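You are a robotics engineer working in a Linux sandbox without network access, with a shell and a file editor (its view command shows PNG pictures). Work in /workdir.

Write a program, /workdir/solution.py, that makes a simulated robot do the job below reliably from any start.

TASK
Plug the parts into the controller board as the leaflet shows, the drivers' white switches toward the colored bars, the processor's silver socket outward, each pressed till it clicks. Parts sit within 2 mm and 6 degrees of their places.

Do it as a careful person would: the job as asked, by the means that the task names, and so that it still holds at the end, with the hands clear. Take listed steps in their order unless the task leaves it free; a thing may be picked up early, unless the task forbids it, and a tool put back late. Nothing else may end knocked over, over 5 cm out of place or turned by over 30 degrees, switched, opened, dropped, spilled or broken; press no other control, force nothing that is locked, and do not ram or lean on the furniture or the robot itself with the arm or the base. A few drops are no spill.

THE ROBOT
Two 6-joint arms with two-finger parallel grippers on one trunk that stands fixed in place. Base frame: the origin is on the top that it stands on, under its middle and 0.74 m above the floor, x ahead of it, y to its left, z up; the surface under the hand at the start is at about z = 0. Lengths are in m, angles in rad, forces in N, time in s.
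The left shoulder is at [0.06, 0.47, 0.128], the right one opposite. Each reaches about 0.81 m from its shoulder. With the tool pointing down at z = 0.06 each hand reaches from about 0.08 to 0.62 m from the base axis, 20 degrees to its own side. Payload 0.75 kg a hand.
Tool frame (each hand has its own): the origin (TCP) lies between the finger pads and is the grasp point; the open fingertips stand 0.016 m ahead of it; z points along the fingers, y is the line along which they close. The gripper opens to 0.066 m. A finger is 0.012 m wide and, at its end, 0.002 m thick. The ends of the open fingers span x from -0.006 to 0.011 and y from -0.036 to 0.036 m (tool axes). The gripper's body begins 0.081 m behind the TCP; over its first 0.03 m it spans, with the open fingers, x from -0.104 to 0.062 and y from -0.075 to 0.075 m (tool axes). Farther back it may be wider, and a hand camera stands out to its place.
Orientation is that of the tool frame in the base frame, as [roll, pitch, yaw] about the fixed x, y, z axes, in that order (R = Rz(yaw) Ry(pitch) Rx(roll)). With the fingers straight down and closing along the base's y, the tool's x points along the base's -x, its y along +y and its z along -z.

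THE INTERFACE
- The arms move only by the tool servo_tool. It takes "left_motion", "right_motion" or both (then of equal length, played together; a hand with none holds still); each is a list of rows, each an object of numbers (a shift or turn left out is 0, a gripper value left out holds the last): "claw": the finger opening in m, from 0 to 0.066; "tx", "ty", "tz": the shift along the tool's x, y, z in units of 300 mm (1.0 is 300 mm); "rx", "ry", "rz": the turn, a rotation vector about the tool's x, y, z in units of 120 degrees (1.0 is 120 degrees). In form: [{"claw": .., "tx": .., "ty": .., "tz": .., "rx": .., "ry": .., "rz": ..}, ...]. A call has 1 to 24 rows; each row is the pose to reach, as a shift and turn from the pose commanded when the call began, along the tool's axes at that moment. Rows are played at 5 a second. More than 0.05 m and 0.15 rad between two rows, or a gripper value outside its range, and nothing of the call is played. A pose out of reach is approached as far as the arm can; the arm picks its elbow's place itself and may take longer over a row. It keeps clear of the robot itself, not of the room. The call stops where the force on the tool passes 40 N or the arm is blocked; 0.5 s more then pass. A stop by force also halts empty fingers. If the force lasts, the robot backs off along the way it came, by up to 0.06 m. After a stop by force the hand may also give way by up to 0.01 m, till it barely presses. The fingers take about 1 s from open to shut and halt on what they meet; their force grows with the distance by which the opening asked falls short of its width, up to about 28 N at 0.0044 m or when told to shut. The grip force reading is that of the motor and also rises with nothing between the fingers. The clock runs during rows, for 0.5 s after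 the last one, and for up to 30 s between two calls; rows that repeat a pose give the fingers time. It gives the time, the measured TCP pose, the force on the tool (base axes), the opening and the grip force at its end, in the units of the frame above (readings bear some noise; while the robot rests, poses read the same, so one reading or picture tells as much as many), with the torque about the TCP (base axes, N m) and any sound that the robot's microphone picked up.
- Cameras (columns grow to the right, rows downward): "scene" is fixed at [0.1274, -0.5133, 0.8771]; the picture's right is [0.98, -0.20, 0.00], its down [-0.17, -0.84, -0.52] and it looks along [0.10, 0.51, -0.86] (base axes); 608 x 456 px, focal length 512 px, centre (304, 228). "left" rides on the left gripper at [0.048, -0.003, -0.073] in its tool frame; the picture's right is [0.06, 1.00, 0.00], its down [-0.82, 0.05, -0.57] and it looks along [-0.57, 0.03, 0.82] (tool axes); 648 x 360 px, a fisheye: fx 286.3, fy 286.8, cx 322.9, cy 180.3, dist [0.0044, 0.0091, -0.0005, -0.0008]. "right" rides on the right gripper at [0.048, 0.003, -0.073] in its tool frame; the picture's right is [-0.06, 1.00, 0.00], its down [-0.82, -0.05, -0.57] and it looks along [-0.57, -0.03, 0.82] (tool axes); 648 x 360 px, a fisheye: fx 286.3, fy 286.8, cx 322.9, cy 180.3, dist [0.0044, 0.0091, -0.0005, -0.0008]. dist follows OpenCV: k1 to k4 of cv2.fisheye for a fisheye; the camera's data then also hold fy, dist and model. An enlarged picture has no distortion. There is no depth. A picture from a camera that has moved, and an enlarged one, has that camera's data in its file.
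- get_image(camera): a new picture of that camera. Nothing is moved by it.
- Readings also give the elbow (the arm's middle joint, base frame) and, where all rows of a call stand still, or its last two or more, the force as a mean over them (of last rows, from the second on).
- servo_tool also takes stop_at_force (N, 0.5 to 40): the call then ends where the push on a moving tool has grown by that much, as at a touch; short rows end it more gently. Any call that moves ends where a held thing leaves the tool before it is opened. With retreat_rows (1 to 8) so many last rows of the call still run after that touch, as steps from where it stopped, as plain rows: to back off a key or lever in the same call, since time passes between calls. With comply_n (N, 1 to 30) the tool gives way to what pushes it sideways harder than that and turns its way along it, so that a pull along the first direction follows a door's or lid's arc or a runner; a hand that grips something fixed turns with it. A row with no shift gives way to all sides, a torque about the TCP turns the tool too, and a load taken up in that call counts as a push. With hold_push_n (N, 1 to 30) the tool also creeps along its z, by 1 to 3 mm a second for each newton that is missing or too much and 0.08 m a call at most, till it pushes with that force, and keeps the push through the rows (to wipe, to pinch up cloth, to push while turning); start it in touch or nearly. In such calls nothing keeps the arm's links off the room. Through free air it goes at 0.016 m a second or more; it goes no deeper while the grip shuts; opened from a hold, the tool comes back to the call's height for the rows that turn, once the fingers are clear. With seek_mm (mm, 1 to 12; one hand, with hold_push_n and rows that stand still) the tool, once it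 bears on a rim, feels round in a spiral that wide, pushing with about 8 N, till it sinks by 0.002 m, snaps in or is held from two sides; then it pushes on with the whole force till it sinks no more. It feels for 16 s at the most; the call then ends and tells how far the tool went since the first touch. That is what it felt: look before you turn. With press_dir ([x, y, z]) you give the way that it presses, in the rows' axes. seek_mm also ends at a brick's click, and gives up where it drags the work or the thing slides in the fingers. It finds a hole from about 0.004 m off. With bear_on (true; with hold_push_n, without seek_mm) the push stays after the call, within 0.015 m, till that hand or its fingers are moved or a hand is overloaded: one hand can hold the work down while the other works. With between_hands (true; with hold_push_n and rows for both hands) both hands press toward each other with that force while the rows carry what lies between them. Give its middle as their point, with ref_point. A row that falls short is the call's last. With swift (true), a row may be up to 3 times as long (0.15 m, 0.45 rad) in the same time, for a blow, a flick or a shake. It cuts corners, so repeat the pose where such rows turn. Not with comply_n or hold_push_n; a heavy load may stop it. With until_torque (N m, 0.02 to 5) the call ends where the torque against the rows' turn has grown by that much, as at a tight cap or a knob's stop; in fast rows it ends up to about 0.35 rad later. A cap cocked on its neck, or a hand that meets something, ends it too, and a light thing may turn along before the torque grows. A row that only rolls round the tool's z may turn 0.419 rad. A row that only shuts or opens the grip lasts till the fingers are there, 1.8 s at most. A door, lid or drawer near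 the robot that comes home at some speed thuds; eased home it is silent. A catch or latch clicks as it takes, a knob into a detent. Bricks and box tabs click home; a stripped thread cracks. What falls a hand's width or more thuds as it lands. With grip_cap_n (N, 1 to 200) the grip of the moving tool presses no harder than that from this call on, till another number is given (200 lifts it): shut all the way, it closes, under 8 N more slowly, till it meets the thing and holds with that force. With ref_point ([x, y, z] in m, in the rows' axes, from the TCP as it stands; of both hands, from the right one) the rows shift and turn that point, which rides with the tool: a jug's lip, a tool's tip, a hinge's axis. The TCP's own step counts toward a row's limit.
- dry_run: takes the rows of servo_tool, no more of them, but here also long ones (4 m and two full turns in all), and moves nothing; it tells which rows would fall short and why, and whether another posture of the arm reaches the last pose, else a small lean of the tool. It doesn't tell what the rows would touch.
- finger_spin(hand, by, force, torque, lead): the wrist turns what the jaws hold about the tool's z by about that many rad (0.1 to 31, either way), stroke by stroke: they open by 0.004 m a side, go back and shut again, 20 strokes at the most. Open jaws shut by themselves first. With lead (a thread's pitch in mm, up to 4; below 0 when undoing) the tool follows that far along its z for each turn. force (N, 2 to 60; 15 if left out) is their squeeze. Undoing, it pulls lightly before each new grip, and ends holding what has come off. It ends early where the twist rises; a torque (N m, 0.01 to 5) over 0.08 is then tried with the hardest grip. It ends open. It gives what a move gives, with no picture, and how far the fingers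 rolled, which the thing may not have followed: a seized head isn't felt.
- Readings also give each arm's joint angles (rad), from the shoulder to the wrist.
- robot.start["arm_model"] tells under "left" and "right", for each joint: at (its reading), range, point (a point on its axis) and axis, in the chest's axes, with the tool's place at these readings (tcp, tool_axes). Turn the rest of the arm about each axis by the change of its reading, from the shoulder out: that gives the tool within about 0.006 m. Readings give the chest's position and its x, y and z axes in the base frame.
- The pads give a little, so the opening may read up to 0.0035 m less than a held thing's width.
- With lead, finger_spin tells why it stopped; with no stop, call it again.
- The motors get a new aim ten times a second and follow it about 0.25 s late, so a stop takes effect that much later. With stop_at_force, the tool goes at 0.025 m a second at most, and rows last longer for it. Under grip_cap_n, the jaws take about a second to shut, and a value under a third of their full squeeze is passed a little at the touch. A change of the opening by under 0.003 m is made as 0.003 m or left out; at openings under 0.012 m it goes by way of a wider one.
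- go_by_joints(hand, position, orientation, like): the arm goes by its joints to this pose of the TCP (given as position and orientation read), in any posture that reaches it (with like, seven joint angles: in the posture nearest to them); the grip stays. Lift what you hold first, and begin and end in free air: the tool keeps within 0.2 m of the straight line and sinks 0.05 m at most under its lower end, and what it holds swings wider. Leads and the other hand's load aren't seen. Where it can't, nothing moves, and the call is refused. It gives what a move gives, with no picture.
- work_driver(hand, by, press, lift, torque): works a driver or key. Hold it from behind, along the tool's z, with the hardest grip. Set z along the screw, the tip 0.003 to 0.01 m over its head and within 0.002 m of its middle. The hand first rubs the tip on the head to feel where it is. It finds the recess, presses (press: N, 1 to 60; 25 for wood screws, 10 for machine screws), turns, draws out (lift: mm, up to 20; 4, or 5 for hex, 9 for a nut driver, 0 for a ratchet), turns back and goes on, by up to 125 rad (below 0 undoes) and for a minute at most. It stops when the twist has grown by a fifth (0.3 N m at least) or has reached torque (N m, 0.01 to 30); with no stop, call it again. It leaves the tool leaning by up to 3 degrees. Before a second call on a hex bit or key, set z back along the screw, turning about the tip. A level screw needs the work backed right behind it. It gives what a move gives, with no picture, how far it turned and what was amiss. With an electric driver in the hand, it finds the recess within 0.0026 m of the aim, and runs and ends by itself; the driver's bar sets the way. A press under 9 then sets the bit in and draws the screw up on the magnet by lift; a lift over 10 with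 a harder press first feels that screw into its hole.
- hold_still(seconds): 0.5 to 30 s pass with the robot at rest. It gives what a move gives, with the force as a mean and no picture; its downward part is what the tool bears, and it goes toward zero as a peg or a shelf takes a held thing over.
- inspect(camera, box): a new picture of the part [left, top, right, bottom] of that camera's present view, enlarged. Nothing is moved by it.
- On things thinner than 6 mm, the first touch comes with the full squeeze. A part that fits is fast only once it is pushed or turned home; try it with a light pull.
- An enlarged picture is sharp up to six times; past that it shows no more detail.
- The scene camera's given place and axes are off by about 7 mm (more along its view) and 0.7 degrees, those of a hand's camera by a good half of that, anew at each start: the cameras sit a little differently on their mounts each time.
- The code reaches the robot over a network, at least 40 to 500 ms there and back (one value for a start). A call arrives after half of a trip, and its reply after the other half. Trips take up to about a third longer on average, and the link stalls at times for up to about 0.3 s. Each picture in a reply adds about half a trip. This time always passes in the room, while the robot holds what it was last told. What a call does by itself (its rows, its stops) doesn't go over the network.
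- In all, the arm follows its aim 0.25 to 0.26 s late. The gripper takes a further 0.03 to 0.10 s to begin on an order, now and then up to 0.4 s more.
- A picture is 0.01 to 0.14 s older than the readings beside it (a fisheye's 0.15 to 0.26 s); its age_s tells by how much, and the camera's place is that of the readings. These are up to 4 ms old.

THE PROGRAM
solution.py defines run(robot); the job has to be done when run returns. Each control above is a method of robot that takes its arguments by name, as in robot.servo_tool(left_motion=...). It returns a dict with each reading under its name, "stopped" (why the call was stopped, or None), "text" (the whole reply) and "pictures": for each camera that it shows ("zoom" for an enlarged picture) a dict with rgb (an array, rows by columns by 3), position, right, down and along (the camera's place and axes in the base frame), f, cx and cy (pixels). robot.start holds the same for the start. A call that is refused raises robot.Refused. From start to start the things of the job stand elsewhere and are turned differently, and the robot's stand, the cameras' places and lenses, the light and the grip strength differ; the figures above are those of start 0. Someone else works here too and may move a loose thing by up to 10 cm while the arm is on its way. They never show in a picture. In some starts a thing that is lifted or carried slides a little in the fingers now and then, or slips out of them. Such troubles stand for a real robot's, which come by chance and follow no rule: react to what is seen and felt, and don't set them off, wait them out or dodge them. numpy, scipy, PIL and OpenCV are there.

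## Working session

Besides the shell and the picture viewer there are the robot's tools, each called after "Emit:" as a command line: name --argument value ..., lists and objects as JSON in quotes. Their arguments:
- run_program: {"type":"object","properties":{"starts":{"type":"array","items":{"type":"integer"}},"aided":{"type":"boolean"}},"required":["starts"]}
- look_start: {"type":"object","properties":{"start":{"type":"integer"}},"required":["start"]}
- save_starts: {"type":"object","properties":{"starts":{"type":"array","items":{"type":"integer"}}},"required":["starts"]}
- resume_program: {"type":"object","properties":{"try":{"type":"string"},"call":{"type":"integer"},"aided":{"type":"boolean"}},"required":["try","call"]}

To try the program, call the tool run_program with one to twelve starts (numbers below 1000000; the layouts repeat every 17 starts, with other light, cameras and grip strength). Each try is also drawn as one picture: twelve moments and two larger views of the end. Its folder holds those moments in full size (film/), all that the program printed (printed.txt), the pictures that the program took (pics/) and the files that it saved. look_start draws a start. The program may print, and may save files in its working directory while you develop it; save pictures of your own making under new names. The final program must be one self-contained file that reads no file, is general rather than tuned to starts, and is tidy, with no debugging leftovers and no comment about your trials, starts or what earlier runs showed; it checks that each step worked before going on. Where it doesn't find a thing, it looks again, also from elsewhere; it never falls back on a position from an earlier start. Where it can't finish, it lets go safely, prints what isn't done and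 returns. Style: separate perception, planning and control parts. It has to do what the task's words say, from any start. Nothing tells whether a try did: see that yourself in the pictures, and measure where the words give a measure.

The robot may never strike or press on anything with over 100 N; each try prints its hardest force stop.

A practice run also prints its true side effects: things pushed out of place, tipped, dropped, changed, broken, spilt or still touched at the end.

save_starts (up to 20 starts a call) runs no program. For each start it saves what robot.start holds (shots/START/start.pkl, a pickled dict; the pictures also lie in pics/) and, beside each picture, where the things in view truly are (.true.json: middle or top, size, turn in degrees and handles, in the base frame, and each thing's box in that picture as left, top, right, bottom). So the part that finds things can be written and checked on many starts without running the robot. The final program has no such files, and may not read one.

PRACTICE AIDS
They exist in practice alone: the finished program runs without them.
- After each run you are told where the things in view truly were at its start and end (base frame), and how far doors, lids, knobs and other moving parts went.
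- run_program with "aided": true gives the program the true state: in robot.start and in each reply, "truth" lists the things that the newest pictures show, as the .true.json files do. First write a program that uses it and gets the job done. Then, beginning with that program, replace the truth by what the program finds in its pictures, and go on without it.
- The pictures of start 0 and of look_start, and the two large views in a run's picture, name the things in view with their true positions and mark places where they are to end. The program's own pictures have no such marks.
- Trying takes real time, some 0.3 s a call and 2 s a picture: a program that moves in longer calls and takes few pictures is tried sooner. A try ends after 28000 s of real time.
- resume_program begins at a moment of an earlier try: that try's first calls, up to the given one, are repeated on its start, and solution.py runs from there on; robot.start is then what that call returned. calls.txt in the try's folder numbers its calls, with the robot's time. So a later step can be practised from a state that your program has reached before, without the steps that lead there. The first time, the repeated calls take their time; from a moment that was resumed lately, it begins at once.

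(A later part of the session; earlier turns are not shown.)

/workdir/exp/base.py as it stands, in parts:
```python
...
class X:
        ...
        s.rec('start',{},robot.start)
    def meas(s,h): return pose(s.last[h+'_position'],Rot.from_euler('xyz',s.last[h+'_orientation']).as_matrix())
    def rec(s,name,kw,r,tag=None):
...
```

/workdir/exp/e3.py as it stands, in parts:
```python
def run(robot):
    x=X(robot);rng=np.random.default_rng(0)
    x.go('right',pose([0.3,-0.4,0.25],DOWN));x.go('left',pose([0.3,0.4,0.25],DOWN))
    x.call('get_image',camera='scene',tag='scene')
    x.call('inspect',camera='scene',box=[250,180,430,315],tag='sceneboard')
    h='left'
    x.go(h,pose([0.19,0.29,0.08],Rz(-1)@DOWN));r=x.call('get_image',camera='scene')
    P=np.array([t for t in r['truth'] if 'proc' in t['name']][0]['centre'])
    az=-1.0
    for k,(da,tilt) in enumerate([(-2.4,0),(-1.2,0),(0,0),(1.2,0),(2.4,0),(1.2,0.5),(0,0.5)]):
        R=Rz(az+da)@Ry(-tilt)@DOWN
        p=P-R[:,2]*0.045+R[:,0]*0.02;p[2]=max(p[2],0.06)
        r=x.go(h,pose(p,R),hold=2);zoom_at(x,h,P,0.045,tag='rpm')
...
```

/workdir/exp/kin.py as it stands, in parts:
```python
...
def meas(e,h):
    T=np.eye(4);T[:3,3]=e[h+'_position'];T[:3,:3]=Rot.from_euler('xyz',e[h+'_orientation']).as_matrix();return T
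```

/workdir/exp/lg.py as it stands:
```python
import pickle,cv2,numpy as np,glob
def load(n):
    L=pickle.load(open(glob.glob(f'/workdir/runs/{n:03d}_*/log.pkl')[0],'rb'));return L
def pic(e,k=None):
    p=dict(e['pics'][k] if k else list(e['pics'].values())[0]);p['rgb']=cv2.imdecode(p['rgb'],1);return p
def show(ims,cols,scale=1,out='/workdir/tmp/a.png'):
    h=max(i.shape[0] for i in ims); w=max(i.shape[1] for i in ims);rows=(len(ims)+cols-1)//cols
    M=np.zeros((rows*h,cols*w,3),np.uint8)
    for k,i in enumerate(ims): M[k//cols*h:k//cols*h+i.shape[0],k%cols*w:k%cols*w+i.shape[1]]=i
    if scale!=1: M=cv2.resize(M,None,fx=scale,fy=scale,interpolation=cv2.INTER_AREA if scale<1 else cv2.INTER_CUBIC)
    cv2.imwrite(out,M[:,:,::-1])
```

View /workdir/tmp/a.png

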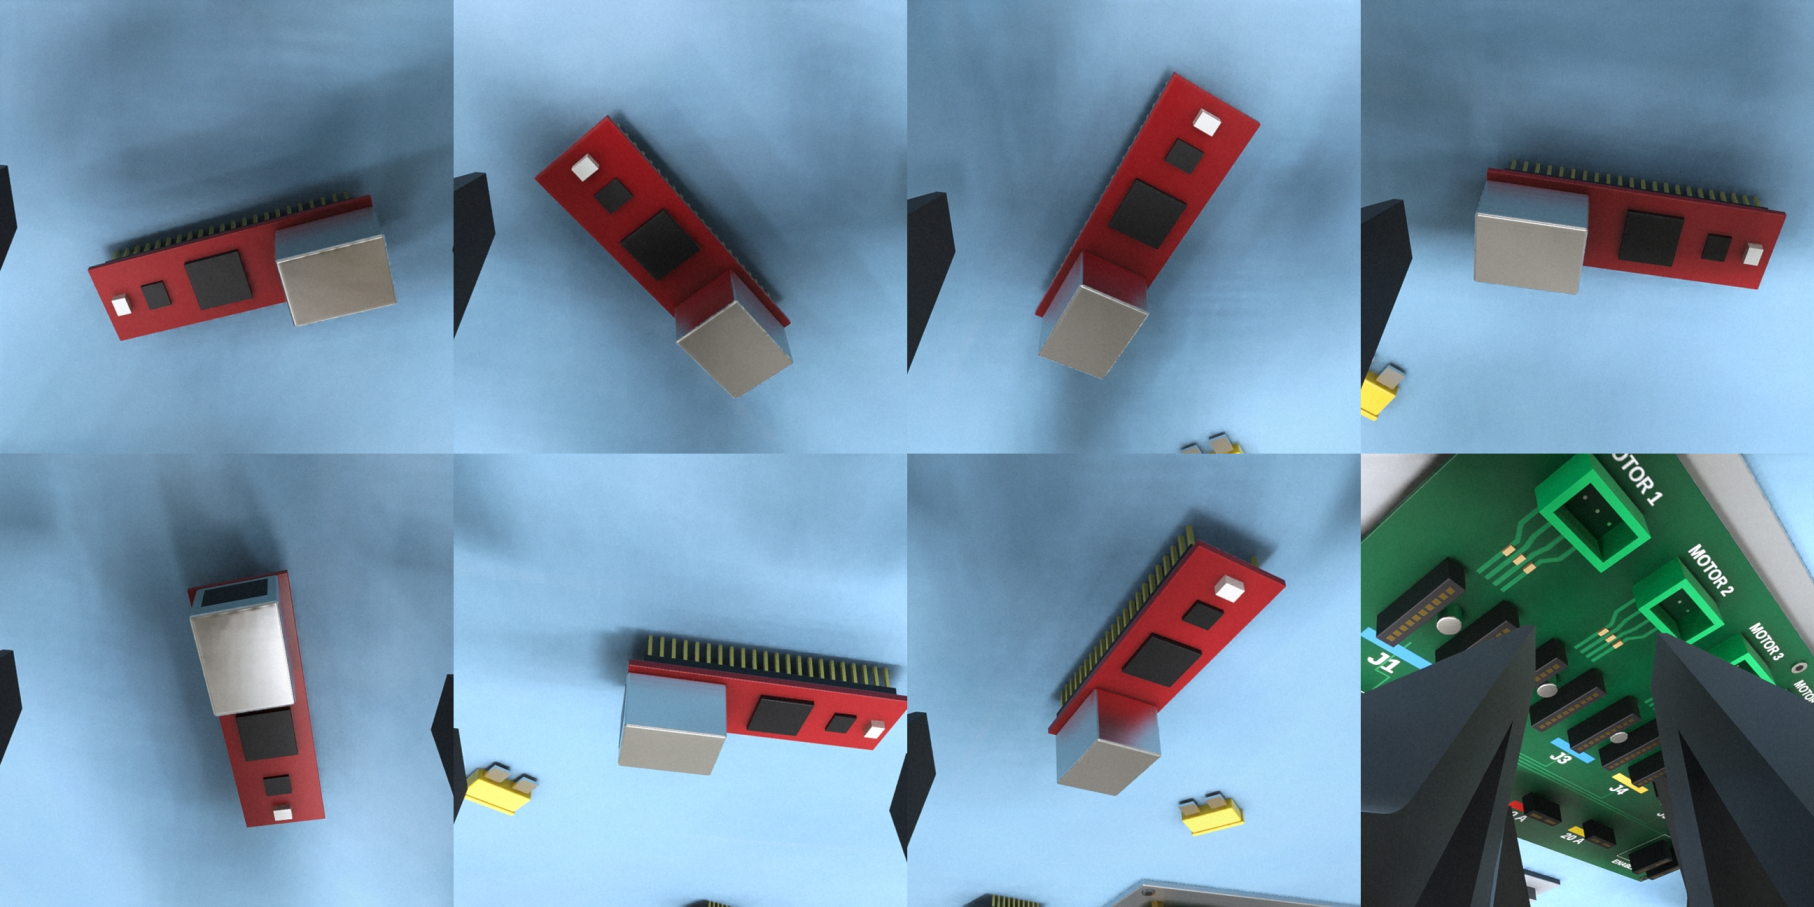

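```bash
cd /workdir/exp; python3 -c "
from lg import *
from kin import *
L=load(6)
for e in L:
    if e['call']=='servo_tool':
        h=[k for k in e['kw'] if 'motion' in k][0].split('_')[0]
        M=meas(e,h);C=e['cmd'][h];d=(M[:3,3]-C[:3,3])*1000;w=np.degrees(Rot.from_matrix(M[:3,:3]@C[:3,:3].T).as_rotvec())
        if np.linalg.norm(d)>8 or np.linalg.norm(w)>2: print(e['n'],h,len(e['kw'][h+'_motion']),d,w,e[h+'_joint angles'],[l for l in e['text'].split('\n') if not l.startswith(('left','right','chest','time'))])
"
```

```text
25 left 5 [ 4.48  1.74 -9.72] [ 1.41  0.06 -0.09] [1.038, 0.433, 0.0, 1.316, -0.012, 1.415, -2.063] []
32 left 6 [  4.91  26.5  -15.27] [ 0.92 -0.19 -6.74] [1.012, 1.066, 0.0, 0.227, -0.014, 1.859, -0.611] []
34 left 6 [ 15.65  31.05 -21.12] [ 1.36  0.26 -7.2 ] [0.953, 0.41, 0.0, 1.492, -0.012, 1.262, -0.169] []
36 left 6 [ 11.22  34.42 -14.5 ] [ 0.88 -0.28 -6.57] [1.012, 0.609, 0.0, 1.265, -0.014, 1.278, 0.401] []
39 left 6 [ 12.36  30.71 -21.28] [ 1.13  0.1  -7.31] [0.998, 0.459, 0.0, 1.384, -0.01, 1.316, 0.873] []
41 left 7 [  5.87  27.39 -13.98] [ 0.93 -0.04 -7.18] [0.99, 0.648, 0.0, 0.942, -0.009, 1.564, 1.464] []
43 left 6 [ 12.53  23.72 -23.94] [ 1.3   0.41 -6.78] [0.89, 0.628, 0.0, 1.103, -0.009, 1.431, 1.873] []
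46 left 5 [  8.92  30.35 -14.11] [ 0.8  -0.09 -6.84] [0.972, 0.691, 0.0, 1.098, -0.009, 1.361, 2.255] []
48 left 9 [  8.69  32.14 -24.99] [ 1.33  0.17 -6.07] [1.105, 0.67, 0.0, 1.096, -0.204, 1.388, 1.534] []
50 left 10 [  8.07  27.92 -22.66] [ 1.37  0.32 -6.24] [1.037, 0.414, 0.0, 1.55, -0.213, 0.866, 0.536] []
53 left 11 [  8.03  29.82 -14.68] [ 0.92 -0.18 -5.99] [1.056, 1.072, 0.0, 0.339, -0.148, 1.951, -0.59] []
55 left 11 [ 12.97  28.9  -19.9 ] [ 0.73  0.12 -6.43] [0.806, 0.599, 0.0, 1.353, 0.372, 1.311, -1.923] []
57 left 6 [ 11.5   28.48 -14.17] [ 0.59 -0.35 -6.61] [0.815, 0.604, 0.0, 1.101, 0.298, 1.361, -1.353] []
60 left 12 [21.15 67.91  5.72] [-26.    -0.18 -34.59] [0.981, 1.068, 0.0, 0.272, 0.026, 1.948, -0.654] []
62 left 12 [ 40.67  91.92 -15.93] [-25.29  -0.01 -34.71] [0.89, 0.305, 0.0, 1.81, 0.504, 0.565, -0.033] []
64 left 12 [ 297.4   25.  -203.8] [-27.45  -0.51 -34.28] [-0.073, 0.878, 0.0, 0.859, 0.438, 1.583, -0.719] []
71 right 6 [ 0.03  0.18 -9.64] [-1.17  0.46 -0.38] [0.99, 0.878, 0.0, 0.744, -0.003, 1.539, 1.546] []
73 right 7 [ 14.37 -48.2  -21.73] [ -0.99   0.25 -20.77] [1.033, 1.101, 0.0, 0.262, -0.002, 1.798, 1.344] []
76 right 6 [-12.87 -55.89 -30.02] [ -1.92   0.86 -20.28] [0.969, 0.703, 0.0, 1.052, 0.0, 1.424, 0.771] []
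78 right 6 [ 17.78 -68.81 -33.12] [ -1.01   0.28 -27.86] [1.019, 1.049, 0.0, 0.262, -0.002, 1.848, 0.454] []
80 right 6 [  2.   -63.58 -42.39] [ -2.29   0.41 -28.09] [1.038, 0.757, 0.0, 0.972, -0.005, 1.452, -0.023] []
83 right 6 [  2.26 -61.21 -26.47] [ -0.39  -0.12 -27.47] [1.035, 0.759, 0.0, 0.941, -0.003, 1.449, -0.536] []
85 right 7 [ -5.16 -68.46 -39.76] [ -1.76   0.34 -27.71] [1.004, 0.719, 0.0, 0.92, -0.003, 1.534, -1.162] []
87 right 6 [  5.91 -47.66 -36.29] [ -1.12   0.21 -27.87] [1.087, 0.71, 0.0, 0.925, -0.003, 1.525, -1.578] []
90 right 6 [-49.33 -64.16 -29.99] [ -0.33   0.09 -27.64] [0.937, 0.351, 0.0, 1.525, -0.002, 1.269, -2.03] []
92 right 10 [-60.37 -83.13 -30.33] [ -0.15   0.39 -26.69] [0.625, 0.314, 0.0, 1.684, 0.529, 1.148, -1.679] []
94 right 10 [-27.64 -67.73 -25.33] [ -0.02  -0.08 -27.44] [0.951, 0.33, 0.0, 1.794, 0.072, 0.642, -0.169] []
97 right 10 [-35.46 -59.77 -24.83] [  0.14  -0.13 -27.56] [1.093, 0.342, 0.0, 1.656, -0.286, 1.011, 1.159] []
99 right 10 [-51.39 -68.44 -32.03] [ -0.34   0.36 -26.85] [0.869, 0.347, 0.0, 1.581, 0.122, 1.199, 1.744] []
101 right 6 [  4.85 -41.23 -25.2 ] [  0.21   0.01 -27.75] [1.136, 0.728, 0.0, 1.091, -0.077, 1.321, 1.588] []
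104 right 10 [ -3.8  -57.78 -34.7 ] [ -1.79   1.2  -27.95] [1.105, 0.681, 0.0, 1.22, -0.122, 1.077, 0.59] []
106 right 10 [  9.39  29.71 -59.52] [ -2.65   4.35 -73.07] [1.079, 0.583, 0.0, 1.408, -0.03, 0.873, 0.332] ['stops so far: 1, the hardest at 46 N', 'stopped in row 4 (right hand): the force on the tool passed its limit at 46 N (the readings are from after the stop); the commanded pose is now the measured one']
108 right 15 [  21.2  407.  -218.5] [ 10.89 -15.43  41.38] [1.082, 0.562, 0.0, 1.454, -0.045, 0.806, 0.379] ['stops so far: 2, the hardest at 46 N', 'stopped in row 3 (right hand): the force on the tool passed its limit at 46 N (the readings are from after the stop); the commanded pose is now the measured one']
109 left 7 [145.2  83.4 -91. ] [-26.27  -0.1  -35.16] [0.4, 0.367, 0.0, 1.536, 0.478, 1.234, -0.387] ['stops so far: 2, the hardest at 46 N']
110 right 15 [  19.3  205.7 -166.2] [-25.72  20.57 -41.78] [1.054, 0.52, 0.0, 1.538, 0.073, 0.696, 0.257] ['stops so far: 3, the hardest at 46 N', 'stopped in row 4 (right hand): the arm was blocked (hand on something outside); the commanded pose is now the measured one']
111 left 8 [ 95.7  86.1 -54.6] [-26.01  -0.4  -35.31] [0.607, 0.361, 0.0, 1.592, 0.482, 1.094, -0.223] ['stops so far: 3, the hardest at 46 N']
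114 left 17 [ 95.   87.2 -54.8] [-25.81  -0.01 -34.82] [0.607, 0.361, 0.0, 1.592, 0.478, 1.1, -1.782] ['stops so far: 3, the hardest at 46 N']
117 left 6 [ 95.5  86.6 -54.7] [-25.86  -0.17 -34.78] [0.609, 0.361, 0.0, 1.592, 0.478, 1.098, -1.782] ['stops so far: 3, the hardest at 46 N']
120 left 17 [ 94.7  86.2 -54.3] [-24.92   3.95 -17.7 ] [0.613, 0.361, 0.0, 1.588, 0.471, 1.101, -3.04] ['stops so far: 3, the hardest at 46 N']
```

```bash
cd /workdir
cd exp; cat > ../tmp/r1.py <<'E'
from lg import *
np.set_printoptions(precision=4,suppress=True,linewidth=200)
L=load(6);p=pic([e for e in L if e['tag']=='sceneboard'][0])
def back(p,uv,z):
    d=p['along']+p['right']*(uv[0]-p['cx'])/p['f']+p['down']*(uv[1]-p['cy'])/p['f'];return p['position']+d*(z-p['position'][2])/d[2]
c=np.array([back(p,u,0.002) for u in [(1307-1216,470-456),(1804-1216,586-456),(1742-1216,892-456),(1215-1216,755-456)]]);print(c,[np.linalg.norm(c[i]-c[i-1]) for i in range(4)],c.mean(0))
X=(c[1]-c[0]+c[2]-c[3]);X/=np.linalg.norm(X);Y=np.cross([0,0,1],X);print(np.degrees(np.arctan2(X[1],X[0])))
O=c.mean(0);s=6000
g=np.mgrid[0:1140,0:1740];W=O+((g[1]-870)/s)[...,None]*X+((570-g[0])/s)[...,None]*Y;W[...,2]=0.012
v=W-p['position'];u=np.stack([p['cx']+p['f']*(v@p['right'])/(v@p['along']),p['cy']+p['f']*(v@p['down'])/(v@p['along'])],-1).astype(np.float32)
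im=cv2.remap(p['rgb'],u[...,0],u[...,1],cv2.INTER_CUBIC)
for k in range(-140,141,20):
    cv2.line(im,(870+k*6,0),(870+k*6,20),(255,0,0),1);cv2.putText(im,str(k),(870+k*6+2,30),0,0.45,(255,0,0));cv2.putText(im,str(k),(2,570-k*6-2),0,0.45,(255,0,0));cv2.line(im,(0,570-k*6),(20,570-k*6),(255,0,0),1)
show([im],1)
E
PYTHONPATH=. python3 ../tmp/r1.py
```

```text
Traceback (most recent call last):
  File "/workdir/exp/../tmp/r1.py", line 1, in <module>
    from lg import *
  File "/workdir/exp/lg.py", line 1, in <module>
    import pickle,cv2,numpy as np,glob
ModuleNotFoundError: No module named 'cv2'
```

View /workdir/tmp/a.png

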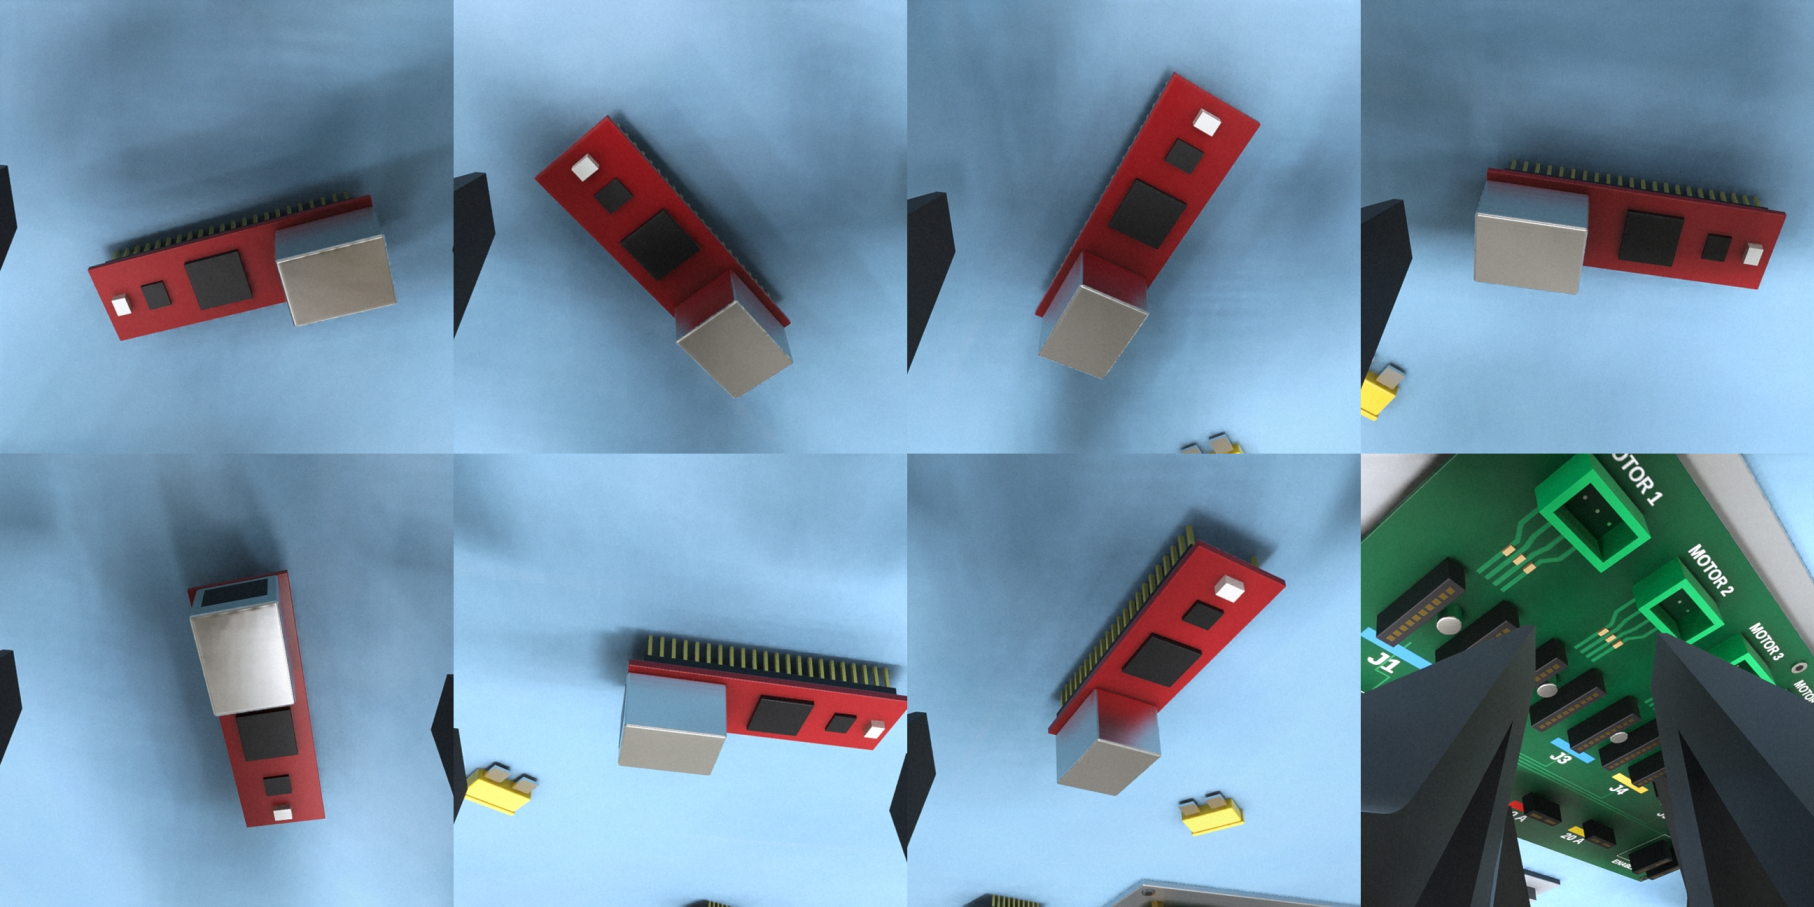

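```bash
cd /workdir; rm -f tmp/a.png; cp tmp/r1.py exp/r1.py; python3 exp/r1.py
```

```text
[[ 0.4197  0.1431  0.002 ]
 [ 0.4223 -0.1499  0.002 ]
 [ 0.239  -0.1508  0.002 ]
 [ 0.2397  0.1445  0.002 ]] [np.float64(0.17995676329775911), np.float64(0.2930198495309804), np.float64(0.1833431474651456), np.float64(0.29526979125180564)] [ 0.3302 -0.0032  0.002 ]
-89.80998520348406
```

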